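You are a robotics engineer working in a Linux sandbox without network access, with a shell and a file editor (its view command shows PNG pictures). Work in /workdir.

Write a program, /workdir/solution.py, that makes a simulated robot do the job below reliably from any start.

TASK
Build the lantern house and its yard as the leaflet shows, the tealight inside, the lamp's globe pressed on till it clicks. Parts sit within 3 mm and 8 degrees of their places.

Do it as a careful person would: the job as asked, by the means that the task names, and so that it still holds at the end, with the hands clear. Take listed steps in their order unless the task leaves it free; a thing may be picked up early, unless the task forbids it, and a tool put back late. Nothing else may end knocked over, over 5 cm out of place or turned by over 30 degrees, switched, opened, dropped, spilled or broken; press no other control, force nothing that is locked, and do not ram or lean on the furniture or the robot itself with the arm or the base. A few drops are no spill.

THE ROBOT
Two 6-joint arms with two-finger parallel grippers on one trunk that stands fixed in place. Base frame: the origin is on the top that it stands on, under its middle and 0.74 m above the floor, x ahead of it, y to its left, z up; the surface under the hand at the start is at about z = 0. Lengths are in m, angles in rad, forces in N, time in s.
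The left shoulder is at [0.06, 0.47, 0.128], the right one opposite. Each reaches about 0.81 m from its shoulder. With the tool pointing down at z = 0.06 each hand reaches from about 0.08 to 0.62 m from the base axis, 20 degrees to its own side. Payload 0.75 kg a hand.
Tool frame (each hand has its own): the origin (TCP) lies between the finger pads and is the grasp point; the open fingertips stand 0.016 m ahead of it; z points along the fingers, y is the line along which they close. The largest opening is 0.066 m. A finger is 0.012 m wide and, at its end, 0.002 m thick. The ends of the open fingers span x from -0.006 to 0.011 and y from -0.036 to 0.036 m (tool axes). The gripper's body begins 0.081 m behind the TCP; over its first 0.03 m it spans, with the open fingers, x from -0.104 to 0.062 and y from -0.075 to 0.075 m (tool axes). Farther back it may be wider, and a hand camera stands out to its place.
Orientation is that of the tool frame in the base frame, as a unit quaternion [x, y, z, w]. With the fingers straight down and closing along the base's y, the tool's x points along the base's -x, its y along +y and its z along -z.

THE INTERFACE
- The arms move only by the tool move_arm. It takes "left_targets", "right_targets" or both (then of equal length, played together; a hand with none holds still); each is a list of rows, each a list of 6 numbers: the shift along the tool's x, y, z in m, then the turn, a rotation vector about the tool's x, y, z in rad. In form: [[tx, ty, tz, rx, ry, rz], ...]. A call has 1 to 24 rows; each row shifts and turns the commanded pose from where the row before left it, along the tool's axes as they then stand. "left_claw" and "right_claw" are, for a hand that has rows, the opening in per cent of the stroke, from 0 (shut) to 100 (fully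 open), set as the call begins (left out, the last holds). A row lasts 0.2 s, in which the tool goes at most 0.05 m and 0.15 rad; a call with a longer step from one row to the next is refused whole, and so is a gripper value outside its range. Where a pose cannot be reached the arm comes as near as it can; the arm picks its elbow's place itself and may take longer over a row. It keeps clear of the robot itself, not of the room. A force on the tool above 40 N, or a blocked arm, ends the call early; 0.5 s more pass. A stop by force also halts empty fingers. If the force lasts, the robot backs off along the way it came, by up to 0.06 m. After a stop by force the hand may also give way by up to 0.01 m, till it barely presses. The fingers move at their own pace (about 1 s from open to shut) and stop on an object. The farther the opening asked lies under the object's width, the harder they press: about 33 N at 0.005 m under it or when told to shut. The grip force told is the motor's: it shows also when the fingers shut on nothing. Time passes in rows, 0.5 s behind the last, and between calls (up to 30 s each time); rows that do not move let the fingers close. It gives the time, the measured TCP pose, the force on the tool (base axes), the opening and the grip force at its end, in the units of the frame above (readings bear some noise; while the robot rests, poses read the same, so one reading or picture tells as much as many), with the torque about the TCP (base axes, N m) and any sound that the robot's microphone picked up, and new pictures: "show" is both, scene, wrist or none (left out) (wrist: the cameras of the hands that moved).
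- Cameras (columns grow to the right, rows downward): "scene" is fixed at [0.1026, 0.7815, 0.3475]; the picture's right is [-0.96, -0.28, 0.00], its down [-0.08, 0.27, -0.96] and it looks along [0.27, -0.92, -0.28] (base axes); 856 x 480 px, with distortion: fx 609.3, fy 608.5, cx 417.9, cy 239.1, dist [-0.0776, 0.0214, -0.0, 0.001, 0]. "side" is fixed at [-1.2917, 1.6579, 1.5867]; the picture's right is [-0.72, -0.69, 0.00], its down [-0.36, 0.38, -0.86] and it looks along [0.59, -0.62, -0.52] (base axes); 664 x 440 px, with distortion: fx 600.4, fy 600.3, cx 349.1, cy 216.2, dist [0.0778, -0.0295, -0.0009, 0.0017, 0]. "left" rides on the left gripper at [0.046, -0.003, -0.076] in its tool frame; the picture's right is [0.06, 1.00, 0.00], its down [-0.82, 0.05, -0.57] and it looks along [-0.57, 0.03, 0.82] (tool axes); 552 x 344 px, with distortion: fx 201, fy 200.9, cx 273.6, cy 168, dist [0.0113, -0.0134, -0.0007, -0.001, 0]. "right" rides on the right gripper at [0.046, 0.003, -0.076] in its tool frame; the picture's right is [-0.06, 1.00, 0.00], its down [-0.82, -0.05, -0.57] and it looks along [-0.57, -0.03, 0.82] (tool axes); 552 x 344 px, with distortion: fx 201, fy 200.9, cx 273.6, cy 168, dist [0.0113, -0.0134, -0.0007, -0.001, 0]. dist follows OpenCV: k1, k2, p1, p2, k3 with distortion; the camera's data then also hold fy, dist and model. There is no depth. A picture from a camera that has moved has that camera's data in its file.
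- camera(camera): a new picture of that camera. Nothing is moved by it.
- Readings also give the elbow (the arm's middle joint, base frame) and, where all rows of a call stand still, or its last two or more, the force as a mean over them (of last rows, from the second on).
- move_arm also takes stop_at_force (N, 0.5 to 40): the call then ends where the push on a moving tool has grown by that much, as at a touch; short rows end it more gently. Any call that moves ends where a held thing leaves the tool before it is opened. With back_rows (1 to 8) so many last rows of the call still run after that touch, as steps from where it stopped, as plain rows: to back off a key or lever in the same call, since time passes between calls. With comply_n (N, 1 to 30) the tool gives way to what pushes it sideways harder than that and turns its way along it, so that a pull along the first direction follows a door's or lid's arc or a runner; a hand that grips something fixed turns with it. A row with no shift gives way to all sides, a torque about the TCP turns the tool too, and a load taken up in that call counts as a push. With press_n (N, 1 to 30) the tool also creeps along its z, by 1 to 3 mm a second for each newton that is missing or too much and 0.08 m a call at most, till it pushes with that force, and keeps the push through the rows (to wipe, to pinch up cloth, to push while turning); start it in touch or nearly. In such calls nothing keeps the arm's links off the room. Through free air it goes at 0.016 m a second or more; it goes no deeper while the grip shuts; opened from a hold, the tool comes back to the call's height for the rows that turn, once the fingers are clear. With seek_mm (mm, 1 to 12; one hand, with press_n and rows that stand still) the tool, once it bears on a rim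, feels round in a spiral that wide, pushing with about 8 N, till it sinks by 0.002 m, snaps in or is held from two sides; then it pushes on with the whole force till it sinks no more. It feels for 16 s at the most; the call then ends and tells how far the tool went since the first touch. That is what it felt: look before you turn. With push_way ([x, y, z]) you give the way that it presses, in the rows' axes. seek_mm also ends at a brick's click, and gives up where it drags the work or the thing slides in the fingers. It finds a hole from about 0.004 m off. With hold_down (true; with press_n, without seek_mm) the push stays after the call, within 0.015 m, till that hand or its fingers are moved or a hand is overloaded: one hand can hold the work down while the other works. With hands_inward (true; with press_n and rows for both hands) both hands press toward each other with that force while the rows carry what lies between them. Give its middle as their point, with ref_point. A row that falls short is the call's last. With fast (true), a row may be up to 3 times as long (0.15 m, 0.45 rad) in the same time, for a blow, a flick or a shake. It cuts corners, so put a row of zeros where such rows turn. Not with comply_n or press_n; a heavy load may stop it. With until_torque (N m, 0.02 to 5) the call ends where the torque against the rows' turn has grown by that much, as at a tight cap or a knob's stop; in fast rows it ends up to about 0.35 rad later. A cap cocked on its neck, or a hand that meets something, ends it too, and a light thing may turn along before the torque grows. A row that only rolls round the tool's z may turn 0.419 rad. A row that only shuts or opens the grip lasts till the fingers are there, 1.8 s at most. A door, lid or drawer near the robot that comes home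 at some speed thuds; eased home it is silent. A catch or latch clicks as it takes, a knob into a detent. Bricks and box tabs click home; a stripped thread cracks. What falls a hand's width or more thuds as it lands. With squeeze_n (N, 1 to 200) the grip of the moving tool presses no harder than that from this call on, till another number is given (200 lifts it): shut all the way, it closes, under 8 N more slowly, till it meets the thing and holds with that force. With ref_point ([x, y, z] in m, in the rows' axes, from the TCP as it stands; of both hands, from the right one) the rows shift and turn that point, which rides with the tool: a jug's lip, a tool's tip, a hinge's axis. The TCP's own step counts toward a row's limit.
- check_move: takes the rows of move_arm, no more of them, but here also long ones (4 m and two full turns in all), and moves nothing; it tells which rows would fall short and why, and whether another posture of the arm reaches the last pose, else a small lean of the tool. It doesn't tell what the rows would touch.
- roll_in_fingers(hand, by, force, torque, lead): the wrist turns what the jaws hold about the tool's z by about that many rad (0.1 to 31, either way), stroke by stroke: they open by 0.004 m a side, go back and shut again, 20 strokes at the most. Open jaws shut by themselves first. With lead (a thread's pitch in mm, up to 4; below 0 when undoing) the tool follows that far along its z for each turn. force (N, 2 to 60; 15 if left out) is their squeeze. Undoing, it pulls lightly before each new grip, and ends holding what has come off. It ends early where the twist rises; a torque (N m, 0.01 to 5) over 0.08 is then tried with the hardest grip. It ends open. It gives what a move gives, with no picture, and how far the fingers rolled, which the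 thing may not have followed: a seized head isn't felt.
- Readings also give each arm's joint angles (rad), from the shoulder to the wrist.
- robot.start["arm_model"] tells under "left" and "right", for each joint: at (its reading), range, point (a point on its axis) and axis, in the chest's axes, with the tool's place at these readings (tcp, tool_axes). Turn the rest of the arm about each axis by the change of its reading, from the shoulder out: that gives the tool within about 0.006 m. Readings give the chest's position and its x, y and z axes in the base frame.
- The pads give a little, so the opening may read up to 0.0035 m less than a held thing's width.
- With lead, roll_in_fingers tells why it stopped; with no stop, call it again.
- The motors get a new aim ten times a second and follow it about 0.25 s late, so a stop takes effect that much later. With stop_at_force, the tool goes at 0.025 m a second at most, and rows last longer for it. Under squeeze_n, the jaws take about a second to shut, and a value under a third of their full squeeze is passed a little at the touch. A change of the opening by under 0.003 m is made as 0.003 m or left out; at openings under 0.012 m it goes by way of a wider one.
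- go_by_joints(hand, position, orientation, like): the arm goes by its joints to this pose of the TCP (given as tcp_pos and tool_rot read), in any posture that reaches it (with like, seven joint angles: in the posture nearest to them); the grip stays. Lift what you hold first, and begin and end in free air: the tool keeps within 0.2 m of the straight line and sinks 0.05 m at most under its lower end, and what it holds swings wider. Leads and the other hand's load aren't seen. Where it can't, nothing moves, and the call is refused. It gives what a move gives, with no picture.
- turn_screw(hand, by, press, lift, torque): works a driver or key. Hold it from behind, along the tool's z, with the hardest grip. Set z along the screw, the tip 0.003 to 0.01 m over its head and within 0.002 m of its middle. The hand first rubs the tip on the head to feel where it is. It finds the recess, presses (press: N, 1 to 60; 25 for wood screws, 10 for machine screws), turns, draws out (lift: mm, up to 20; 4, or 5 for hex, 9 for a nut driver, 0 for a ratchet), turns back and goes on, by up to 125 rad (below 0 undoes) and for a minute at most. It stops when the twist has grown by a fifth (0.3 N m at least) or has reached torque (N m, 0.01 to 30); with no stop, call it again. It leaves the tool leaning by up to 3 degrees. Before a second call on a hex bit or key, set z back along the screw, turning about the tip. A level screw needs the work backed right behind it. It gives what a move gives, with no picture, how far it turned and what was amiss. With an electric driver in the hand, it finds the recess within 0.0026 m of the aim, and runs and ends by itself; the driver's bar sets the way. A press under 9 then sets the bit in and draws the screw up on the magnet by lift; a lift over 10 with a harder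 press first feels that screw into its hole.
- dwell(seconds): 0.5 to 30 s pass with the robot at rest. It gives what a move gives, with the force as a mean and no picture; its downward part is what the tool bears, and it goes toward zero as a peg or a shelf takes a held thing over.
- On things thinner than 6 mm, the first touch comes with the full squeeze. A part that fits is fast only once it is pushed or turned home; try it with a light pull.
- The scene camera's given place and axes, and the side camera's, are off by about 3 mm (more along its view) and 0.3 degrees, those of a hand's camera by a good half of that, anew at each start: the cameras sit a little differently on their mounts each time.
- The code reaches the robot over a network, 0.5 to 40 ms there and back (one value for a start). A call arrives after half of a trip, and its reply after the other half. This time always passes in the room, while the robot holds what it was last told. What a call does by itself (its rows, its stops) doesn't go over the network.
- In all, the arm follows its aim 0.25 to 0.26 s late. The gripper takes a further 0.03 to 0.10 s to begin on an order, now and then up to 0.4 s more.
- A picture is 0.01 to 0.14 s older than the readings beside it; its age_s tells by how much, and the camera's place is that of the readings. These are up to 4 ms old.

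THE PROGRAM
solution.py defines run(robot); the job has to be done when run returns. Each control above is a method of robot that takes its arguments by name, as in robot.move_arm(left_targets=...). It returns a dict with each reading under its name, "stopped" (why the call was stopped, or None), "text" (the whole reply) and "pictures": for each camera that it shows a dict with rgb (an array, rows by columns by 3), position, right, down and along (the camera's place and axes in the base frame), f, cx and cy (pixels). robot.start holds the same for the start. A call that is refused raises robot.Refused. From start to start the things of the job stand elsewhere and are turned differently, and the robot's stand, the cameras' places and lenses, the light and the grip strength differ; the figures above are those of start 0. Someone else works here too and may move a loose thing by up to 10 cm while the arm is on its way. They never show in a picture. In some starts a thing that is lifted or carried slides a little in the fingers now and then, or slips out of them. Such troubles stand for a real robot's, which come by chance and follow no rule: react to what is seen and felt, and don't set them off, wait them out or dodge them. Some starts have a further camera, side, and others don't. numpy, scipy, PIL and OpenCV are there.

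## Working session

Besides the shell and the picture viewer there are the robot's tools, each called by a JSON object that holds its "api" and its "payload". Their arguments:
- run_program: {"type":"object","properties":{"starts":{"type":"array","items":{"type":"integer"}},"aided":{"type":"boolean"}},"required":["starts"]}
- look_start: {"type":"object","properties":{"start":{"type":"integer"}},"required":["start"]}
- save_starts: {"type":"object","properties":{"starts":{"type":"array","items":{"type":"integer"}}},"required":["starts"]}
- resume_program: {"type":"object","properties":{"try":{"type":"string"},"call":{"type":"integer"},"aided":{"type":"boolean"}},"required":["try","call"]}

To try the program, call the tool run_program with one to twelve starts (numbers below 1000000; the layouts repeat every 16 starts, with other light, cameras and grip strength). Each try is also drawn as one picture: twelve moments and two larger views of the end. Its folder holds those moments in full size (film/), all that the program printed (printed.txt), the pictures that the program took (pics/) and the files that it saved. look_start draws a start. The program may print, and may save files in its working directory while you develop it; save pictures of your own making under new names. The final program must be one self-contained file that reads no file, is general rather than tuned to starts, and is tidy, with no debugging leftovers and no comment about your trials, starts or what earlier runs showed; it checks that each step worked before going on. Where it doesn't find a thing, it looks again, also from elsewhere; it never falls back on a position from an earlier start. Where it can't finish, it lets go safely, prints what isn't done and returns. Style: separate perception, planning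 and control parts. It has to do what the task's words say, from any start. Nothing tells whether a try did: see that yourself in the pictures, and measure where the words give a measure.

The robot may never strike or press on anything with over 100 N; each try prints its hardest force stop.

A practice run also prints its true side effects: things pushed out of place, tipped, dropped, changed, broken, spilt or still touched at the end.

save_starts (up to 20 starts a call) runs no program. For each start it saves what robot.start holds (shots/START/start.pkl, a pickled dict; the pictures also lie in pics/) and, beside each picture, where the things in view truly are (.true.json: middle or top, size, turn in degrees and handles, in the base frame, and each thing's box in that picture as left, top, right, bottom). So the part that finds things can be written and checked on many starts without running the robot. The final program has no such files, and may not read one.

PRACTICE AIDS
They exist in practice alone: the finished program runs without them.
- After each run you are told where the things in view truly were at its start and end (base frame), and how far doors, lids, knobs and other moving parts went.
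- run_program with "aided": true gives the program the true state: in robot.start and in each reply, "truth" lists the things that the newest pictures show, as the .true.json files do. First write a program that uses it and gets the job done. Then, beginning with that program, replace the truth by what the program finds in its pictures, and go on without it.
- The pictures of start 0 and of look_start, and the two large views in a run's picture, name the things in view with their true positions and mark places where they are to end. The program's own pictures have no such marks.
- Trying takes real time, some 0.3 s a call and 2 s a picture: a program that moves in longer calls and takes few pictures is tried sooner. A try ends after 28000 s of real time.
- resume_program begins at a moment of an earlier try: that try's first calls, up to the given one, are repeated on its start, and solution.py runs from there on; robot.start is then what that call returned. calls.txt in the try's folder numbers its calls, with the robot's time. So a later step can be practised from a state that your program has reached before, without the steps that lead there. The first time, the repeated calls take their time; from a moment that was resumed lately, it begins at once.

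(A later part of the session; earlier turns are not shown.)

```bash
cd /workdir/dev; cat p4_kinematics.py p5_world.py
```

```text
from p3_vision import *
#--
# =====================================================================================
# Kinematics and their calibration
# =====================================================================================

READ_JOINTS = [0, 1, 3, 4, 5, 6]
JOINT_AXES = np.array([Z, Y, Y, Z, Y, Z])


def about(axis, angle):
    """Rotation matrices about y (1) or z (2), for an array of angles."""
    i, j = (axis + 1) % 3, (axis + 2) % 3
    out = np.zeros((*np.shape(angle), 3, 3))
    out[..., axis, axis] = 1
    out[..., i, i] = out[..., j, j] = np.cos(angle)
    out[..., j, i], out[..., i, j] = np.sin(angle), -np.sin(angle)
    return out


class Chain:
    """An arm with a waist, a shoulder, an elbow and a spherical wrist, which points up at zero angles."""

    def __init__(self, start, side):
        model = start["arm_model"][side]
        chest = pose(np.array(start["chest position"]) * 1000, np.array(start["chest axes"]).T)
        carry, points, axes = chest, [], []
        for i in READ_JOINTS:
            point, axis = np.array(model["point"][i]) * 1000, np.array(model["axis"][i])
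            points.append(apply(carry, point))
            axes.append(carry[:3, :3] @ axis)
            carry = carry @ pose(point) @ turn(axis, -np.degrees(model["at"][i])) @ pose(-point)
        self.signs = np.sign(np.einsum("ij,ij->i", axes, JOINT_AXES))
        self.limits = np.sort(np.array(model["range"])[READ_JOINTS] * self.signs[:, None])
        self.shoulder = points[1]
        self.upper = (points[2] - points[1]) * (1, 0, 1)
        self.forearm = points[4][2] - points[2][2]
        self.hand = apply(carry, np.array(model["tcp"]) * 1000)[2] - points[4][2]
        self.straight = np.arctan2(self.upper[0], self.upper[2])

    def links(self, q):
        """The tool's pose, and a point on each joint's axis and that axis, for an array of postures."""
        q = np.asarray(q, float)
        rotation, point, points, axes = np.eye(3), self.shoulder + np.zeros((*q.shape[:-1], 3)), [], []
        for i, link in enumerate((0 * Z, self.upper, self.forearm * Z, 0 * Z, 0 * Z, self.hand * Z)):
            rotation = rotation @ about(int(JOINT_AXES[i].argmax()), q[..., i])
            points.append(point)
            axes.append(rotation @ JOINT_AXES[i])
            point = point + rotation @ link
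        tool = np.zeros((*q.shape[:-1], 4, 4))
        tool[..., :3, :3], tool[..., :3, 3], tool[..., 3, 3] = rotation, point, 1
        return tool, np.stack(points, -2), np.stack(axes, -2)

    def forward(self, q):
        return self.links(q)[0]

    def solve(self, tool):
        """The posture, with the wrist bent forward, for an array of poses; not a number out of reach."""
        wrist = tool[..., :3, 3] - self.hand * tool[..., :3, 2] - self.shoulder
        out, up, upper = np.hypot(wrist[..., 0], wrist[..., 1]), wrist[..., 2], np.linalg.norm(self.upper)
        with np.errstate(invalid="ignore"):
            bend = np.arccos((out ** 2 + up ** 2 - upper ** 2 - self.forearm ** 2) / (2 * upper * self.forearm))
        waist = np.arctan2(wrist[..., 1], wrist[..., 0])
        shoulder = np.arctan2(out, up) - self.straight - np.arctan2(self.forearm * np.sin(bend),
                                                                    upper + self.forearm * np.cos(bend))
        elbow = bend + self.straight
        rest = np.swapaxes(about(2, waist) @ about(1, shoulder + elbow), -1, -2) @ tool[..., :3, :3]
        return np.stack([waist, shoulder, elbow, np.arctan2(rest[..., 1, 2], rest[..., 0, 2]),
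                         np.arccos(np.clip(rest[..., 2, 2], -1, 1)),
                         np.arctan2(rest[..., 2, 1], -rest[..., 2, 0])], -1)

    def loads(self, q):
        """Roughly the torque, in N m, that the arm's weight puts on each joint."""
        tool, points, axes = self.links(q)
        hand = tool[..., :3, 3] + tool[..., :3, :3] @ np.array([-10, 0, -100])
        masses = ((1, 0.8, 0.3 * points[..., 1, :] + 0.7 * points[..., 2, :]),
                  (2, 0.7, 0.45 * points[..., 2, :] + 0.55 * points[..., 4, :]),
                  (4, 0.35, 0.7 * points[..., 4, :] + 0.3 * tool[..., :3, 3]), (5, 0.7, hand))
        torque = sum((np.arange(6) <= last) * np.sum(np.cross(centre[..., None, :] - points, -kg * Z) * axes, -1)
                     for last, kg, centre in masses)
        return 0.00981 * torque


def spread_of(mm, degrees):
    return np.diag(np.r_[np.broadcast_to(mm, 3), np.radians(np.broadcast_to(degrees, 3))] ** 2.0)


class Calibration:
    """Where an arm truly is in the kit's frame, learnt from where its camera finds itself.

    The unknowns are the pose of the arm's base, each joint's offset and give under load, and
    the camera's pose on the hand.
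    """

    NOISE = spread_of(0.3, 0.07)

    def __init__(self, chain, base, mount):
        self.chain, self.first_base, self.first_mount = chain, base, mount
        self.prior = np.diag(np.r_[10, 10, 4, np.radians([0.3, 0.3, 1, 0.6, 0.6, 0.6, 2.2, 2.2, 2.2]),
                                   np.radians([0.01, 0.06, 0.12, 0.35, 0.35, 0.1]),
                                   0.3, 0.3, 0.4, np.radians([0.2] * 3)] ** -2.0)
        self.spread = np.linalg.inv(self.prior)
        self.postures, self.cameras, self.weights = [], [], []
        self._take(np.zeros(24))

    def _take(self, unknowns):
        self.unknowns = unknowns
        pivot = pose(self.chain.shoulder)
        self.base = self.first_base @ pivot @ from_vector(unknowns[:6]) @ inverse(pivot)
        self.mount = self.first_mount @ from_vector(unknowns[18:])

    def _error(self, q):
        return self.unknowns[6:12] + self.unknowns[12:18] * self.chain.loads(q)

    def links(self, q):
        """The true tool pose and joint places at these readings."""
        tool, points, axes = self.chain.links(q + self._error(q))
        return self.base @ tool, apply(self.base, points), axes @ self.base[:3, :3].T

    def tool(self, q):
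        return self.links(q)[0]

    def solve(self, tool):
        """The readings at which the tool truly has these poses."""
        q = self.chain.solve(inverse(self.base) @ tool)
        return q - self._error(q - self.unknowns[6:12])

    def slopes(self, q):
        """The camera's poses, and how each moves in its own frame with the unknowns."""
        tool, points, axes = self.links(q)
        camera = tool @ self.mount
        base_axes = np.broadcast_to(self.base[:3, :3].T, (len(q), 3, 3))
        axes, points = np.concatenate([base_axes, axes], 1), np.concatenate([points[:, :3] * 0 + points[:, :1], points], 1)
        turns = np.concatenate([np.cross(axes, camera[:, None, :3, 3] - points) @ camera[:, :3, :3],
                                axes @ camera[:, :3, :3]], 2)
        shifts = np.concatenate([base_axes @ camera[:, :3, :3], 0 * base_axes], 2)
        columns = [shifts, turns, turns[:, 3:] * self.chain.loads(q)[..., None], np.tile(np.eye(6), (len(q), 1, 1))]
        return camera, np.concatenate(columns, 1).transpose(0, 2, 1)

    def expect(self, q):
        """The camera's pose at these readings, and its covariance in its own frame."""
        (camera,), (slope,) = self.slopes(q[None])
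        return camera, slope @ self.spread @ slope.T + self.NOISE

    def learn(self, q, camera, spread):
        self.postures.append(q)
        self.cameras.append(camera)
        self.weights.append(np.linalg.inv(spread + self.NOISE))
        for _ in range(3):
            expected, slopes = self.slopes(np.array(self.postures))
            apart = np.linalg.inv(expected) @ np.array(self.cameras)
            off = np.c_[apart[:, :3, 3], Rotation.from_matrix(apart[:, :3, :3]).as_rotvec()]
            misfit = np.einsum("ni,nij,nj->n", off, self.weights, off) if _ else np.zeros(len(off))
            weighted = (self.weights / (1 + misfit / 12)[:, None, None]) @ slopes
            self.spread = np.linalg.inv(self.prior + np.einsum("nij,nik->jk", slopes, weighted))
            self._take(self.unknowns + self.spread @ (np.einsum("nij,ni->j", weighted, off) - self.prior @ self.unknowns))
from p4_kinematics import *
#--
# =====================================================================================
# Perception: what is known about the hands and the parts
# =====================================================================================

SIDES = ("left", "right")
EYE = np.eye(4)


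class Kind:
    """A kind of part: its shape, which stands on its origin, and the turns that leave it looking the same."""

    def __init__(self, solids, turns=2):
        self.shape, self.flat, self.round = Shape(solids, 1.0), turns == 2, turns > 2
        self.turns = np.array([turn(Z, 360 * k / turns) for k in range(turns)])
        self.box = np.array([self.shape.boxes[:, 0].min(0) + 0.1, self.shape.boxes[:, 1].max(0) - 0.1])
        self.middle, self.radius = self.box.mean(0), np.linalg.norm(self.box[1] - self.box[0]) / 2
        points = self.shape.points
        self.points = points[np.unique(np.round(points / 4), axis=0, return_index=True)[1]]
        corners = np.concatenate([solid.quads.reshape(-1, 3) for solid in solids])
        corners = corners[np.unique(np.round(corners, 1), axis=0, return_index=True)[1]]
        self.rim = np.concatenate([corners[ConvexHull(corners).vertices], self.points[::1 + len(self.points) // 150]])
        self.skin = None

    def nearest(self, place, like):
        """Of the poses that look the same as this one, that which is nearest to another."""
        r = (inverse(place) @ like)[:3, :3]
        angle = np.degrees(np.arctan2(r[1, 0] - r[0, 1], r[0, 0] + r[1, 1]))
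        step = 360 / len(self.turns)
        return place @ turn(Z, angle if self.round else step * np.round(angle / step))


ROUND = 24
TEALIGHT = Kind(tealight_solids(), ROUND)
DOOR_WALL = Kind(wall_solids(73, ()))
BACK_WALL = Kind(wall_solids(73, (-14, 14)))
SHORT_WALL = Kind(wall_solids(57, (0,)))
TABBED_FIR = Kind(tabbed_fir_solids())
POINTED_FIR = Kind(pointed_fir_solids())
FENCE = Kind(fence_solids())
LAMP = Kind(lamp_solids(), ROUND)
GLOBE = Kind(globe_solids(), ROUND)
ROOF = Kind(roof_solids(), 1)
CHIMNEY = Kind(chimney_solids(), ROUND)


class Part:
    """One part: where the leaflet wants it, on which other part it sits, and where it is, if that is known."""

    def __init__(self, name, kind, wanted, place=None, seat=None, after=()):
        self.name, self.kind, self.wanted, self.place, self.seat = name, kind, wanted, place, seat
        self.after = [*after, seat] if seat else after
        self.hand, self.in_hand, self.width = None, None, None
        self.last_seen = None
        self.measured, self.placed = place is not None, False

    @property
    def pose(self):
        return self.hand.tool @ self.in_hand if self.hand else self.place

    @property
    def middle(self):
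        return self.last_seen if self.pose is None else apply(self.pose, self.kind.middle)

    @property
    def goal(self):
        """Its place on the part that bears it, as that one really stands."""
        if not (self.seat and self.seat.placed):
            return self.wanted
        return self.seat.kind.nearest(self.seat.place, self.seat.wanted) @ inverse(self.seat.wanted) @ self.wanted

    def error(self):
        """How many millimetres it is beside and above its place in the leaflet, and how many degrees off."""
        off = to_vector(inverse(self.wanted) @ self.kind.nearest(self.pose, self.wanted))
        return np.array([np.hypot(*off[:2]), abs(off[2]), np.degrees(np.linalg.norm(off[3:]))])

    def lose(self):
        self.last_seen = self.middle
        self.hand, self.place, self.measured, self.placed = None, None, False, False


def leaflet():
    """The parts in the order in which they go in, with their places in the kit's holders."""
    def at(x, y, z, yaw=90):
        return shift(x, y, z) @ turn(Z, yaw)

    sunk = PLATE_TOP - SLOT_DEPTH
    tealight = Part("tealight", TEALIGHT, at(HOUSE_X, 0, PLATE_TOP))
    walls = [Part(f"wall {i + 1}", kind, at(HOUSE_X + x, y, PLATE_TOP, yaw), at(-158 + 68 * i, 320, MAT_TOP), after=[tealight])
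             for i, (kind, x, y, yaw) in enumerate(((DOOR_WALL, -32, 0, 90), (BACK_WALL, 32, 0, 90),
                                                    (SHORT_WALL, 0, -40, 0), (SHORT_WALL, 0, 40, 0)))]
    tabbed = [Part(f"tabbed fir half {i + 1}", TABBED_FIR, at(x, y, sunk), at(-88 + 68 * i, -215, MAT_TOP))
              for i, (x, y) in enumerate(FIR_SLOTS)]
    pointed = [Part(f"pointed fir half {i + 1}", POINTED_FIR, at(x, y, PLATE_TOP, 0), at(-88 + 68 * i, -320, MAT_TOP), tabbed[i])
               for i, (x, y) in enumerate(FIR_SLOTS)]
    fences = [Part(f"fence {i + 1}", FENCE, at(x, y, sunk, yaw), at(-22 - 68 * i, 210, HOLDER_TOP - SLOT_DEPTH))
              for i, (x, y, yaw) in enumerate(FENCE_SLOTS)]
    lamp = Part("lamp post", LAMP, at(*LAMP_HOLE, sunk), at(-168, -260, HOLDER_TOP - SLOT_DEPTH))
    globe = Part("globe", GLOBE, lamp.wanted @ shift(z=74.7 + 8.1), seat=lamp)
    roof = Part("roof", ROOF, at(HOUSE_X, 0, PLATE_TOP + WALL_HEIGHT - 7, -90), after=walls)
    chimney = Part("chimney", CHIMNEY, roof.wanted @ shift(34, 0, 53.2), seat=roof)
    return [tealight, *walls, *tabbed, *pointed, *fences, lamp, globe, roof, chimney]


def opposite(side):
    return SIDES[side == "left"]


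def read_pose(reply, side):
    return pose(np.array(reply[side + "_tcp_pos"]) * 1000, Rotation.from_quat(reply[side + "_tool_rot"]).as_matrix())


def finger_scene(prefix, tool, opening):
    return {f"{prefix} {name} {side}": (shapes[side], tool @ shift(y=side * opening / 2))
            for name, shapes in (("finger", FINGERS), ("knuckle", KNUCKLES)) for side in (1, -1)}


def link_pose(start, end, across):
    along = unit(end - start)
    return pose(start, np.c_[np.cross(across, along), across, along])


class Hand:
    """What is known about one arm."""

    def __init__(self, start, side, base):
        self.side, self.chain = side, Chain(start, side)
        self.read(start)
        picture = Picture(start["pictures"][side])
        told = inverse(picture.told) @ self.reading
        fit = Fit([(picture, finger_scene("own", told, self.opening), told)], ["own finger 1", "own finger -1"],
                  spread_of(2, 0.2), blind=("arm",)).search().refine()
        self.calibration = Calibration(self.chain, base, inverse(told @ fit.motion))
        self.seen_at, self.residue = self.q, EYE

    def read(self, reply):
        self.reading = read_pose(reply, self.side)
        self.q = self.chain.solve(self.reading)
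        if np.isnan(self.q).any():
            self.q = np.array(reply[self.side + "_joint angles"])[READ_JOINTS] * self.chain.signs
        self.opening = reply[self.side + "_grip_width"] * 1000
        self.force = np.array(reply[self.side + "_wrist_force"], float)

    def holds(self, part):
        return self.opening > 0.5 * part.width

    def correction(self):
        """What the last picture showed beyond the calibration; it holds near that posture."""
        return from_vector(to_vector(self.residue) * np.exp(-np.sum((self.q - self.seen_at) ** 2) / 0.3))

    @property
    def tool(self):
        return self.calibration.tool(self.q) @ self.correction()

    def solve(self, tool):
        return self.calibration.solve(tool @ inverse(self.correction()))

    def scene(self):
        _, points, axes = self.calibration.links(self.q)
        tool = self.tool
        return {**finger_scene(self.side, tool, self.opening), self.side + " hand": (HAND_BODY, tool),
                self.side + " base": (ARM_BASE, pose(points[1])),
                self.side + " upper arm": (LINK, link_pose(points[1], points[2], axes[1])),
                self.side + " forearm": (LINK, link_pose(points[2], points[4], axes[1]))}


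class View:
    """A picture, and the pose of the kit's frame in its camera's."""

    def __init__(self, picture, frame, scene):
        self.picture, self.frame, self.others = picture, frame, scene

    def scene(self, **changes):
        return {name: (shape, self.frame @ place) for name, (shape, place) in {**self.others, **changes}.items()}

    @property
    def eye(self):
        return inverse(self.frame)[:3, 3]


class World:
    """The kit, the parts and the hands, in the kit's frame."""

    def __init__(self, start):
        self.parts = leaflet()
        self.hands, self.trunk = {}, None
        picture = Picture(start["pictures"]["scene"])
        self.scene_frame = inverse(picture.told) @ shift(400)
        for tries, blurs, spread in ((6000, (6, 4, 2.5, 1.5), spread_of((60, 60, 3), (0.4, 0.4, 4))),
                                     (1500, (3, 1.5, 1), spread_of(6, 0.7))):
            view = View(picture, self.scene_frame, self.scene())
            fit = Fit([(picture, view.scene(), view.frame)], list(view.others), spread).search(tries, blurs).refine()
            self.scene_frame = view.frame @ fit.motion
        self.match = fit.match
        base = inverse(self.scene_frame) @ inverse(picture.told)
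        self.trunk = shift(*base[:2, 3]) @ turn(Z, np.degrees(np.arctan2(base[1, 0], base[0, 0])))
        self.hands = {side: Hand(start, side, self.trunk) for side in SIDES}

    def read(self, reply):
        for hand in self.hands.values():
            hand.read(reply)

    def part(self, name):
        return next(part for part in self.parts if part.name == name)

    def scene(self):
        scene = {name: (shape, EYE) for name, shape in FIXTURES.items()}
        scene.update({part.name: (part.kind.shape, part.pose) for part in self.parts if part.pose is not None})
        for hand in self.hands.values():
            scene.update(hand.scene())
        if self.hands:
            scene["trunk"] = (TRUNK, self.trunk)
        return scene

    def view(self, camera, data):
        """Takes in a picture. A hand's camera finds its own pose from the kit, which calibrates that arm."""
        picture = Picture(data)
        if camera not in self.hands:
            view = View(picture, self.scene_frame, self.scene())
            fit = Fit([(picture, view.scene(), view.frame)], list(FIXTURES), spread_of(1, 0.1)).refine((3, 2))
            view.frame = self.scene_frame = view.frame @ fit.motion
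            return view
        hand = self.hands[camera]
        expected, spread = hand.calibration.expect(hand.q)
        view = View(picture, inverse(expected), self.scene())
        carried = [name for name in view.others if name.startswith(camera)]
        carried += [part.name for part in self.parts if part.hand is hand]
        blur = picture.f * np.sqrt(np.trace(spread[3:, 3:]) + np.trace(spread[:3, :3]) / 200 ** 2)
        fit = Fit([(picture, view.scene(), EYE)], list(FIXTURES), 4 * spread)
        if blur > 1.2:
            rough = Fit(fit.views, [name for name in view.others if name not in carried], 2 * spread)
            fit.motion = rough.search(*((4000, (6, 4, 2.5, 1.5, 1)) if blur > 6 else (600, (2.5, 1.5, 1)))).motion
        fit.refine((5, 3, 2) if blur > 1.2 else (3, 2))
        hand.seen_at, hand.residue = hand.q, EYE
        view.match, view.count, view.moved = fit.match, fit.count, to_vector(fit.motion)  #dbg
        if fit.match > 0.45 and fit.count > 40:
            found = expected @ inverse(fit.motion)
            hand.calibration.learn(hand.q, found, fit.spread)
            hand.residue = inverse(hand.calibration.tool(hand.q)) @ found @ inverse(hand.calibration.mount)
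        view.frame, view.others = inverse(hand.tool @ hand.calibration.mount), self.scene()
        return view


def fit_part(views, part, place, spread, pivot=None, search=False):
    """Fits a part's pose to some views. The spread is in the part's own axes, about the pivot."""
    centre = place @ pose(part.kind.middle if pivot is None else pivot)
    fit = Fit([(view.picture, view.scene(**{part.name: (part.kind.shape, place)}), view.frame @ centre)
               for view in views], [part.name], spread, gap=2.0)
    if search:
        fit.search()
    fit.refine((4, 2.5, 2))
    fit.pose = centre @ fit.motion @ inverse(centre) @ place
    note('fit', part.name, 'm', fit.match, 'n', fit.count, vec(to_vector(fit.motion)), 'sd', vec(np.sqrt(np.diag(fit.spread))))  #dbg
    return fit
```

```bash
cd /workdir/dev; cat p6_finding.py p7_planning.py
```

```text
from p5_world import *
#--
# =====================================================================================
# Perception: finding a part that may lie anywhere, by its colours
# =====================================================================================

STRIDE = 3
BLIND = [MATERIAL[name] for name in ("unknown", "hand", "arm")]
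SEARCH_AREA = np.array([(-470.0, -405.0), (125.0, 405.0)])
UPRIGHTS = np.array([turn(axis, angle)[:3, :3] for axis, angle in ((X, 0), (X, 180), (X, 90), (X, -90), (Y, 90), (Y, -90))])


def tones(rgb):
    """Brightness and two hues, in which a change of light is a shift."""
    logs = np.log(np.asarray(rgb, np.float32) + 6)
    return np.stack([logs.mean(-1), logs[..., 0] - logs[..., 1], logs[..., 2] - logs[..., 1]], -1)


def likeness(seen, tone):
    hue = 0.035 + 0.1 * np.abs(tone[1:]) + 0.04 * max(0, 4.6 - tone[0])
    off = (seen - tone.astype(np.float32)) / np.r_[0.3, hue].astype(np.float32)
    off[..., 0] = np.maximum(off[..., 0], -0.6 * off[..., 0])
    return (1 + np.einsum("...i,...i", off, off) / 8) ** -4


def even_ways(count):
    """Directions spread evenly over the sphere."""
    height, around = (np.arange(count) + 0.5) * 2 / count - 1, np.arange(count) * 2.399963
    return np.c_[np.sqrt(1 - height[:, None] ** 2) * np.c_[np.cos(around), np.sin(around)], height]


class Skin:
    """Points all over a shape's surface, and the directions from which each is hidden."""

    def __init__(self, shape, count=260):
        quads, normals, materials = (np.concatenate([getattr(solid, name) for solid in shape.solids])
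                                     for name in ("quads", "normals", "materials"))
        areas = np.linalg.norm(np.cross(quads[:, 2] - quads[:, 0], quads[:, 3] - quads[:, 1]), axis=1) / 2
        counts = np.ceil(areas / areas.sum() * count - 0.02).astype(int)
        face = np.repeat(np.arange(len(quads)), counts)
        u, v = (np.arange(len(face))[:, None] * k % 1 for k in (0.754878, 0.569840))
        a, b, c, d = quads[face].transpose(1, 0, 2)
        self.points = (1 - v) * (a + u * (b - a)) + v * (d + u * (c - d))
        stretch = np.linalg.norm(np.cross((1 - v) * (b - a) + v * (c - d), (1 - u) * (d - a) + u * (c - b)), axis=1)
        self.areas = areas[face] * stretch / np.maximum(np.bincount(face, stretch)[face], 1e-9)
        self.normals, self.materials = normals[face], materials[face]
        self.ways = even_ways(100)
        self.shown = np.array([shape.cast(eye, (self.points - eye) / 1e3)[0] > 1e3 - 0.01 for eye in 1e3 * self.ways])
        self.shown |= (self.ways @ self.normals.T < 0.05) & self.shown.any(0)
        self.area = np.mean(self.shown * np.maximum(self.ways @ self.normals.T, 0) @ self.areas)
        self.centre = np.average(self.points, axis=0, weights=self.areas)
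        shares = np.bincount(self.materials, self.areas * self.shown.mean(0))
        self.main = np.flatnonzero(shares > 0.2 * shares.sum())


class Evidence:
    """How much each pixel of a view speaks for a part's materials, against what else is known to be there."""

    def __init__(self, view, part):
        self.view, self.kind, picture = view, part.kind, view.picture
        if part.kind.skin is None:
            part.kind.skin = Skin(part.kind.shape)
        skin = part.kind.skin
        grid = np.mgrid[1:picture.height:STRIDE, 1:picture.width:STRIDE][::-1].transpose(1, 2, 0)
        self.flat = picture.flat(grid).reshape(grid.shape)
        scene = {name: item for name, item in view.scene().items() if name != part.name}
        depth, material = (a.reshape(grid.shape[:2]) for a in cast(scene, self.flat.reshape(-1, 2))[:2])
        self.depth = np.minimum(depth, 5000).astype(np.float32)
        seen = tones(cv2.GaussianBlur(picture.rgb, (0, 0), 0.7))
        coarse, known = seen[1::STRIDE, 1::STRIDE], tones(PALETTE)
        basis = np.isin(material, [MATERIAL[name] for name in ("mat", "snow", "table")])
        if basis.any():
            seen -= np.median((coarse - known[material])[basis], axis=0)
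        seen[(picture.rgb.max(2) > 246) & (picture.rgb.min(2) > 175)] = known[MATERIAL["snow"]]
        usual = 0
        for m in np.setdiff1d(material, BLIND):
            plenty = np.sum(material == m) > 1500
            tone = np.median(coarse[material == m], axis=0) if plenty else known[m]
            usual = np.maximum(usual, self._spread(material == m) * likeness(seen, tone))
        clear = 1 - self._spread(np.isin(material, BLIND))
        alike = {m: likeness(seen, known[m]) for m in np.unique(skin.materials)}
        main = np.max([alike[m] for m in skin.main], axis=0)
        self.promise = clear * (main - usual)
        self.layers = np.zeros((len(PALETTE), picture.height, picture.width), np.float32)
        for m, like in alike.items():
            telling = np.maximum(np.log((0.06 + like) / (0.06 + np.maximum(main, usual))), 0)
            self.layers[m] = clear * (np.log((0.06 + like) / (0.02 + usual)) + 2.5 * telling)

    def _spread(self, mask):
        """A coarse mask, grown a little, at the picture's size."""
        grown = cv2.dilate(mask.astype(np.uint8), np.ones((3, 3), np.uint8))
        return grown.repeat(STRIDE, 0).repeat(STRIDE, 1)[:self.view.picture.height, :self.view.picture.width]

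    def spots(self, count):
        """Where the view has most of the part's colours."""
        skin, picture = self.kind.skin, self.view.picture
        rays = np.dstack([self.flat, np.ones(self.depth.shape)]) @ self.view.frame[:3, :3]
        ground = self.view.eye + rays * self.depth[..., None]
        allowed = ((ground[..., :2] > SEARCH_AREA[0]) & (ground[..., :2] < SEARCH_AREA[1])).all(2) & (ground[..., 2] < 160)
        if not allowed.any():
            return []
        size = 0.5 * np.sqrt(skin.area) * picture.f / np.median(self.depth[allowed])
        merit = cv2.GaussianBlur(np.maximum(self.promise, -0.1), (0, 0), 0.7 * size)[1::STRIDE, 1::STRIDE] * allowed
        out = []
        while len(out) < count and merit.max() > 0.08:
            at = np.unravel_index(merit.argmax(), merit.shape)
            out.append(ground[at] + unit(self.view.eye - ground[at]) * min(10, self.kind.radius / 3))
            merit[np.linalg.norm(ground - ground[at], axis=2) < 1.3 * self.kind.radius] = 0
        return out

    def scores(self, poses):
        """For each pose, the evidence that the part's outline covers, for each of its usual area."""
        skin, picture = self.kind.skin, self.view.picture
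        places = self.view.frame @ poses
        ways = unit(np.linalg.inv(places)[:, :3, 3] - self.kind.middle)
        weights = skin.shown[(ways @ skin.ways.T).argmax(1)] * np.maximum(ways @ skin.normals.T, 0) * skin.areas
        rows, columns = np.nonzero(weights)
        points = placed_points(places, skin.points)[rows, columns]
        flat = np.clip(points[:, :2] / np.maximum(points[:, 2:], 1), -picture.extent, picture.extent)
        u, v = (picture.pixels(flat) + 0.5).astype(int).T
        inside = (u >= 0) & (u < picture.width - 2) & (v >= 0) & (v < picture.height - 2)
        u, v = u * inside, v * inside
        inside &= points[:, 2] < self.depth[v // STRIDE, u // STRIDE] + 10
        values = self.layers[skin.materials[columns], v, u] * inside * weights[rows, columns]
        return np.bincount(rows, values, len(poses)) / skin.area


def merits(evidences, poses):
    """How well these poses explain the views; lying low and standing upright count in a pose's favour."""
    heights = placed_points(poses, evidences[0].kind.skin.centre[None])[:, 0, 2]
    scores = np.mean([evidence.scores(poses) for evidence in evidences], axis=0)
    return scores - 0.015 * (heights - MAT_TOP) + 0.1 * np.maximum(poses[:, 2, 2], 0) ** 20


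def search_pose(evidences, spot, room, rng, count=1600):
    """The pose in which a part that rests near a spot best explains the views."""
    kind = evidences[0].kind

    def rested(rotations, middles):
        poses = np.tile(EYE, (len(middles), 1, 1))
        poses[:, :3, :3], poses[:, :3, 3] = rotations, middles - rotations @ kind.middle
        points = placed_points(poses, kind.rim)
        poses[:, 2, 3] += (room.heights_at(points) - points[..., 2]).max(1)
        return poses, merits(evidences, poses)

    rotations = about(2, rng.uniform(0, 2 * np.pi, count)) @ UPRIGHTS[rng.integers(6, size=count)]
    rotations[::3] = Rotation.from_quat(rng.normal(size=(count, 4))).as_matrix()[::3]
    poses, values = rested(rotations, spot + rng.normal(size=(count, 3)) * 0.3 * kind.radius)
    lying = (poses[:, 2, :3] @ UPRIGHTS[:, 2].T).argmax(1)
    poses = poses[np.concatenate([np.argsort(-values + 100 * (lying != k))[:4] for k in range(6)])]
    for stage, scale in enumerate(np.geomspace(0.45, 0.03, 14)):
        shape = (len(poses), 24, 1)
        sizes = scale * rng.random(shape) * (np.arange(24) > 0)[:, None]
        twists = rng.normal(size=(*shape[:2], 3)) * sizes * np.where(rng.random(shape) < 0.5, Z, 1.5)
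        twists[:, -2:, 2] += np.pi
        twists[:, 1:7] = rng.normal(size=(len(poses), 6, 3)) * 1.5
        rotations = Rotation.from_rotvec(twists.reshape(-1, 3)).as_matrix() @ poses[:, :3, :3].repeat(24, 0)
        middles = placed_points(poses, kind.middle[None]) + rng.normal(size=twists.shape) * sizes * kind.radius / 2
        poses, values = rested(rotations, middles.reshape(-1, 3))
        best = values.reshape(-1, 24).argmax(1) + 24 * np.arange(shape[0])
        poses = poses[best[np.argsort(-values[best])][:max(6, 24 - 2 * stage)]]
    return poses[0]


def globe_by_hole(evidences, centre):
    """The globe's pose with its hole where the views show one, or None."""
    ways, darkness = even_ways(1500), np.zeros(1500)
    for evidence in evidences:
        points = apply(evidence.view.frame, centre + 8.1 * ways)
        layer = cv2.GaussianBlur(evidence.layers[MATERIAL["socket"]], (0, 0), 0.8)
        seen = evidence.view.picture.sample(layer, points[:, :2] / points[:, 2:])[:, 0]
        darkness += (ways @ unit(evidence.view.eye - centre) > 0.3) * np.maximum(seen - 4, 0)
    if darkness.max() < 1.5:
        return None
    return pose(centre, Rotation.align_vectors([darkness @ ways], [-Z])[0].as_matrix())


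def find_part(views, part, room, rng, spots=None):
    """The best fit of a part that rests somewhere in the last of these views, or None."""
    evidences = [Evidence(view, part) for view in views]
    fits = []
    for spot in evidences[-1].spots(3) if spots is None else spots:
        first = search_pose(evidences, spot, room, rng)
        by_hole = globe_by_hole(evidences, first[:3, 3]) if part.kind is GLOBE else None
        places = [first if by_hole is None else by_hole]
        places += [first @ turn(Z, 180)] if part.kind is ROOF else []
        for place in places:
            fit = fit_part(views, part, place, resting_spread(place, 2, 5, 0.7, 4))
            fit.merit = merits(evidences, fit.pose[None])[0] * (0.3 + fit.match)
            fits += [fit] if fit.match > 0.45 and fit.merit > 0.3 and fit.count > 10 else []
        if fits and fits[-1].match > 0.8 and fits[-1].merit > 2:
            break
    return max(fits, key=lambda fit: fit.merit, default=None)


def resting_spread(place, slide, spin, lift, tilt):
    """The spread, in a part's own axes, of a part that may have slid and spun on what it rests on."""
    axes = adjoint(pose(rotation=place[:3, :3].T))
    return axes @ spread_of((slide, slide, lift), (tilt, tilt, spin)) @ axes.T
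from p6_finding import *
#--
# =====================================================================================
# Planning: free room, routes and viewpoints
# =====================================================================================

CELL = 2.0
MAP_ORIGIN, MAP_SIZE = np.array([-560.0, -660.0]), (420, 660)
MARGINS = (26.0, 18.0, 12.0, 8.0, 5.0, 3.0, 1.0)
ELBOW_REACH_Y = 525.0


def heights_of(shape, place):
    """The cells of the map that a shape covers, and its height over each."""
    corners = apply(place, np.concatenate([solid.quads.reshape(-1, 3) for solid in shape.solids]))
    low, high = (np.clip((edge[:2] - MAP_ORIGIN) / CELL + pad, 0, MAP_SIZE).astype(int)
                 for edge, pad in ((corners.min(0), 0), (corners.max(0), 2)))
    cells = np.s_[low[0]:high[0], low[1]:high[1]]
    grid = np.mgrid[cells].transpose(1, 2, 0) * CELL + MAP_ORIGIN
    above = np.array([*corners.mean(0)[:2], 1e5])
    rays = (np.c_[grid.reshape(-1, 2), np.zeros(grid[..., 0].size)] - above) / above[2]
    depth = shape.cast(apply(inverse(place), above), rays @ place[:3, :3])[0]
    return cells, np.maximum(above[2] - depth, 0).reshape(grid.shape[:2])


def surface_points(corners, spacing):
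    """Points on the surface of a solid given by the four corners of each of its two ends."""
    a = np.array(corners, float)[:, (0, 1, 3, 2)].reshape(2, 2, 2, 3)
    steps = [np.linspace(0, 1, 2 + int(np.linalg.norm(np.diff(a, axis=k), axis=-1).mean() / spacing)) for k in range(3)]
    grid = np.stack(np.meshgrid(*steps), -1).reshape(-1, 3)
    u, v, w = (np.c_[1 - t, t] for t in grid[((grid == 0) | (grid == 1)).any(1)].T)
    return np.einsum("ni,nj,nk,ijkx->nx", u, v, w, a)


def block_points(x, y, length, width, low, high, spacing):
    return surface_points([[(*p, z) for p in rectangle(x, y, length, width)] for z in (low, high)], spacing)


FINGER_POINTS = np.concatenate([surface_points([finger_section(FINGERTIP), finger_section(-8)], 4),
                                surface_points([finger_section(-8), finger_section(-43)], 7),
                                block_points(0, 16.5, 52, 23, -73, -43, 11)])
BODY_POINTS = np.concatenate([block_points(*size, 16) for size in HAND_BLOCKS])
FINGER_BALLS = np.array([(3, 1, 11, 7), (2, 3, 1, 10), (1, 7, -13, 15), (0, 12, -32, 23), (0, 16, -57, 29)], float)
BODY_BALLS = np.array([(0, -55, -85, 31), (0, -19, -85, 33), (0, 19, -85, 33), (0, 55, -85, 31), (46, 0, -91, 24),
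                       (-82, 0, -109, 36), (-40, 0, -114, 26), (0, 0, -122, 38), (0, 0, -162, 38)], float)


def finger_points(opening):
    finger = FINGER_POINTS + (0, opening / 2, 0)
    return np.concatenate([finger, finger * (1, -1, 1)])


def hand_balls(opening):
    finger = FINGER_BALLS + (0, opening / 2, 0, 0)
    return np.concatenate([finger, finger * (1, -1, 1, 1), BODY_BALLS])


def gap_between(a, b):
    """The least gap between two sets of balls, (..., n, 4) and (..., m, 4)."""
    apart = a[..., :, None, :3] - b[..., None, :, :3]
    return (np.sqrt(np.einsum("...i,...i", apart, apart)) - a[..., :, None, 3] - b[..., None, :, 3]).min((-2, -1))


def chunks(items, size):
    return [items[first:first + size] for first in range(0, len(items), size)]


def with_radius(points, radius):
    return np.concatenate([points, np.broadcast_to(radius, points.shape[:-1])[..., None]], -1)


class Room:
    """The heights of all that stands on the table, grown by several margins and at least up to a floor."""

    def __init__(self, heights, floor):
        self.heights, heights = heights, np.maximum(heights, floor)
        self.grown = [cv2.dilate(heights, np.ones((2 * int(np.ceil(m / CELL)) + 1,) * 2, np.uint8)).ravel() + m
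                      for m in MARGINS]

    @staticmethod
    def cells(points):
        i, j = (np.clip((points[..., k] - MAP_ORIGIN[k]) / CELL + 0.5, 0, MAP_SIZE[k] - 1).astype(np.int32) for k in (0, 1))
        return i * MAP_SIZE[1] + j

    def heights_at(self, points):
        return self.heights.ravel()[self.cells(points)]

    def clearance(self, points):
        """The widest margin that all points of each set, (sets, n, 3), keep."""
        cells, z = self.cells(points).ravel(), points[..., 2].ravel()
        out, within = np.full(len(points), MARGINS[0]), np.arange(len(z))
        for grown, less in zip(self.grown, (*MARGINS[1:], -1)):
            within = within[z[within] < grown[cells[within]]]
            out[within // points.shape[1]] = less
        return out


class Mover:
    """One arm as the planner sees it: its opening and load, and the room and the other arm to keep clear of."""

    def __init__(self, hand, room, opening, load=None, other=None):
        self.hand, self.room, self.other = hand, room, other
        self.points, self.balls = np.concatenate([finger_points(opening), BODY_POINTS]), hand_balls(opening)
        if load is not None:
            kind, in_hand = load
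            self.points = np.concatenate([self.points, apply(in_hand, kind.points)])
            self.balls = np.concatenate([[(*apply(in_hand, kind.middle), kind.radius)], self.balls])

    def bodies(self, q):
        """The tool's poses, and balls that cover the hand and the arm."""
        tool, joints, _ = self.hand.calibration.links(q)
        share = np.linspace(0, 1, 7)[:, None]
        shoulder, elbow, wrist = (joints[..., k, None, :] for k in (1, 2, 4))
        links = np.concatenate([with_radius(shoulder + share * (elbow - shoulder), np.r_[75, [48] * 6]),
                                with_radius(elbow + share[1:] * (wrist - elbow), 36)], -2)
        return tool, with_radius(placed_points(tool, self.balls[:, :3]), self.balls[:, 3]), links

    def ease(self, q):
        """How far, in radians, each posture is from the joints' ends and the arm's singular postures."""
        chain = self.hand.chain
        room = np.minimum(q - chain.limits[:, 0], chain.limits[:, 1] - q).min(-1) - 0.08
        room = np.minimum(room, np.minimum(q[..., 2] - chain.straight - 0.3, q[..., 4] - 0.25))
        elbow = self.hand.calibration.links(np.nan_to_num(q))[1][..., 2, :]
        room = np.minimum(room, np.minimum((ELBOW_REACH_Y - np.abs(elbow[..., 1])) / 100, q[..., 1] + 0.55))
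        return np.nan_to_num(room, nan=-1.0)

    def clearance(self, q):
        """The least gap to anything, for an array of postures."""
        tool, hand, links = self.bodies(q)
        gap = self.room.clearance(placed_points(tool, self.points))
        gap = np.minimum(gap, self.room.clearance(links[:, 8:, :3] - (0, 0, 36)))
        gap = np.minimum(gap, gap_between(hand[:, :-2], links[:, :-2]) + 10)
        return gap if self.other is None else np.minimum(gap, self.apart(q))

    def apart(self, q):
        """The gap to the other arm, less a margin."""
        return gap_between(np.concatenate(self.bodies(q)[1:], -2), self.other) - 10

    def in_sight(self, eyes, target, free=12.0):
        """From which of these places a point is hidden neither by the room nor by the other arm."""
        line = target + np.linspace(0, 1, 80)[:, None] ** 1.5 * (eyes[:, None] - target)
        hidden = line[..., 2] < self.room.heights_at(line)
        if self.other is not None:
            balls = self.other[np.linalg.norm(self.other[:, :3] - target, axis=1) > self.other[:, 3]]
            hidden |= (np.linalg.norm(line[:, :, None] - balls[:, :3], axis=3) < 0.8 * balls[:, 3]).any(2)
        return ~(hidden & (np.linalg.norm(line - target, axis=2) > free)).any(1)

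    def travel(self, a, b):
        """About how many millimetres the hand goes between postures."""
        return np.linalg.norm((b - a) * (450, 450, 350, 170, 200, 110), axis=-1)

    def backed_off(self, tool, way, least=15):
        """The tool's pose as far back along a way as it takes to be clear, and can be reached."""
        tools = np.array([pose(-back * way) @ tool for back in range(least, least + 100, 5)])
        q = self.hand.solve(tools)
        reached = np.logical_and.accumulate((self.ease(q) > -0.06) | (np.arange(len(q)) == 0))
        return tools[np.minimum(self.clearance(np.nan_to_num(q[reached])), 12).argmax()]

    def route(self, start, goal, rng):
        """Postures that lead from one to the other, in straight lines of the joints, or None."""
        ends = np.array([start, goal])
        end_gaps, end_ease = self.clearance(ends), min(0, self.ease(ends).min())
        known = {}

        def free(i, j):
            if (i, j) not in known:
                line = np.linspace(nodes[i], nodes[j], 2 + int(self.travel(nodes[i], nodes[j]) / 14))
                needed = (end_gaps - 0.1 + 0.12 * np.maximum(self.travel(line[:, None], ends) - 25, 0)).min(1)
                known[i, j] = (self.ease(line).min() >= end_ease - 0.05
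                               and (self.clearance(line) >= np.minimum(needed, 17.9)).all())
            return known[i, j]

        nodes = ends
        if free(0, 1):
            return [goal]
        between = start + rng.choice([0, 0.5, 1], (600, 1)) * (goal - start)
        tools = self.hand.calibration.tool(between + rng.normal(size=(600, 6)) * rng.uniform(0, 0.3, (600, 1)))
        tools[:, :3, 3] += rng.normal(size=(600, 3)) * (25, 25, 0) + rng.uniform(20, 150, (600, 1)) * Z
        tools[:, :3, 3] += rng.uniform(0, 0.3, (600, 1)) * (self.bodies(start)[2][0, :3] - tools[:, :3, 3]) * (1, 1, 0)
        vias = self.hand.calibration.solve(tools)
        vias = vias[self.ease(vias) > 0]
        nodes = np.concatenate([ends, vias[self.clearance(vias) >= 18][:120]])
        out, home = self.travel(start, nodes), self.travel(nodes, goal)
        lengths = (out[:, None] + self.travel(nodes[:, None], nodes) + home + 60 * (1 - np.eye(len(nodes))))[2:, 2:]
        for k in np.argsort(lengths, axis=None)[:4000]:
            i, j = np.add(np.unravel_index(k, lengths.shape), 2)
            if free(0, i) and free(j, 1) and (i == j or free(i, j)):
                return [*nodes[[i] if i == j else [i, j]], goal]
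            if len(known) > 500:
                break
        return None


class Planner:
    def __init__(self, world):
        self.world, self.rng = world, np.random.default_rng(0)
        x, y = np.mgrid[:MAP_SIZE[0], :MAP_SIZE[1]] * CELL + MAP_ORIGIN[:, None, None]
        easel = np.where((x > 124) & (np.abs(y) < 430), np.minimum(6 + 1.7 * (x - 124), 340), 0)
        cloths = np.where((np.abs(y) > 408) & (x > -170), 70, 0)
        self.ground = np.maximum(easel, cloths).astype(np.float32)
        bases = [(ARM_BASE, world.trunk @ pose(hand.chain.shoulder)) for hand in world.hands.values()]
        for shape, place in [(shape, EYE) for shape in FIXTURES.values()] + bases + [(TRUNK, world.trunk)]:
            cells, heights = heights_of(shape, place)
            self.ground[cells] = np.maximum(self.ground[cells], heights)
        self.covers, self.rooms = {}, {}

    def room(self, without=()):
        """The room as it stands, but for what is held and the given parts."""
        parts = [part for part in self.world.parts if part.place is not None and not part.hand and part not in without]
        floor = 80 if any(part.kind is ROOF and part.pose is None for part in self.world.parts) else 0
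        keys = (*((part.name, part.place.round(1).tobytes()) for part in parts), floor)
        if keys not in self.rooms:
            heights = self.ground.copy()
            for part, key in zip(parts, keys):
                if key not in self.covers:
                    self.covers[key] = heights_of(part.kind.shape, part.place)
                cells, cover = self.covers[key]
                heights[cells] = np.maximum(heights[cells], cover)
            self.rooms = {**dict(list(self.rooms.items())[-3:]), keys: Room(heights, floor)}
        return self.rooms[keys]

    def mover(self, side, opening=None, without=(), alone=False):
        """An arm with what it holds now."""
        hand = self.world.hands[side]
        load = next(((part.kind, part.in_hand) for part in self.world.parts if part.hand is hand), None)
        mover = Mover(hand, self.room(without), hand.opening if opening is None else opening, load)
        if not alone:
            other = self.mover(opposite(side), without=without, alone=True)
            mover.other = np.concatenate(other.bodies(other.hand.q)[1:])
        return mover

    def viewpoints(self, mover, targets, cost, nearest=110.0, count=12000):
        """Postures, best first, from which a hand's camera sees some points beyond its fingers.

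        cost(ways, distances) rates the directions from the points to the camera.
        """
        rng, calibration, targets = self.rng, mover.hand.calibration, np.reshape(targets, (-1, 3))
        ways = unit(rng.normal(size=(count, 3)))
        ways[:, 2] = np.abs(ways[:, 2])
        distance = nearest + 300 * rng.random(count) ** 2
        spot = unit(np.c_[rng.uniform(-0.4, 0.4, count), rng.uniform(-0.52, -0.33, count), np.ones(count)])
        across = unit(np.cross(ways, rng.normal(size=(count, 3))))
        right = unit(np.cross(Y, spot))
        cameras = np.tile(EYE, (count, 1, 1))
        cameras[:, :3, :3] = (np.stack([across, np.cross(-ways, across), -ways], 2)
                              @ np.stack([right, np.cross(spot, right), spot], 1))
        cameras[:, :3, 3] = targets.mean(0) + ways * distance[:, None]
        q = calibration.solve(cameras @ inverse(calibration.mount))
        index = np.flatnonzero(mover.ease(q) > 0.05)
        index = index[np.argsort(cost(ways[index], distance[index]) + mover.travel(mover.hand.q, q[index]) / 800)]
        for chunk in chunks(index, 150):
            for target in targets:
                chunk = chunk[mover.in_sight(cameras[chunk, :3, 3], target)]
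            if len(chunk):
                yield from q[chunk[mover.clearance(q[chunk]) >= 18]]
```

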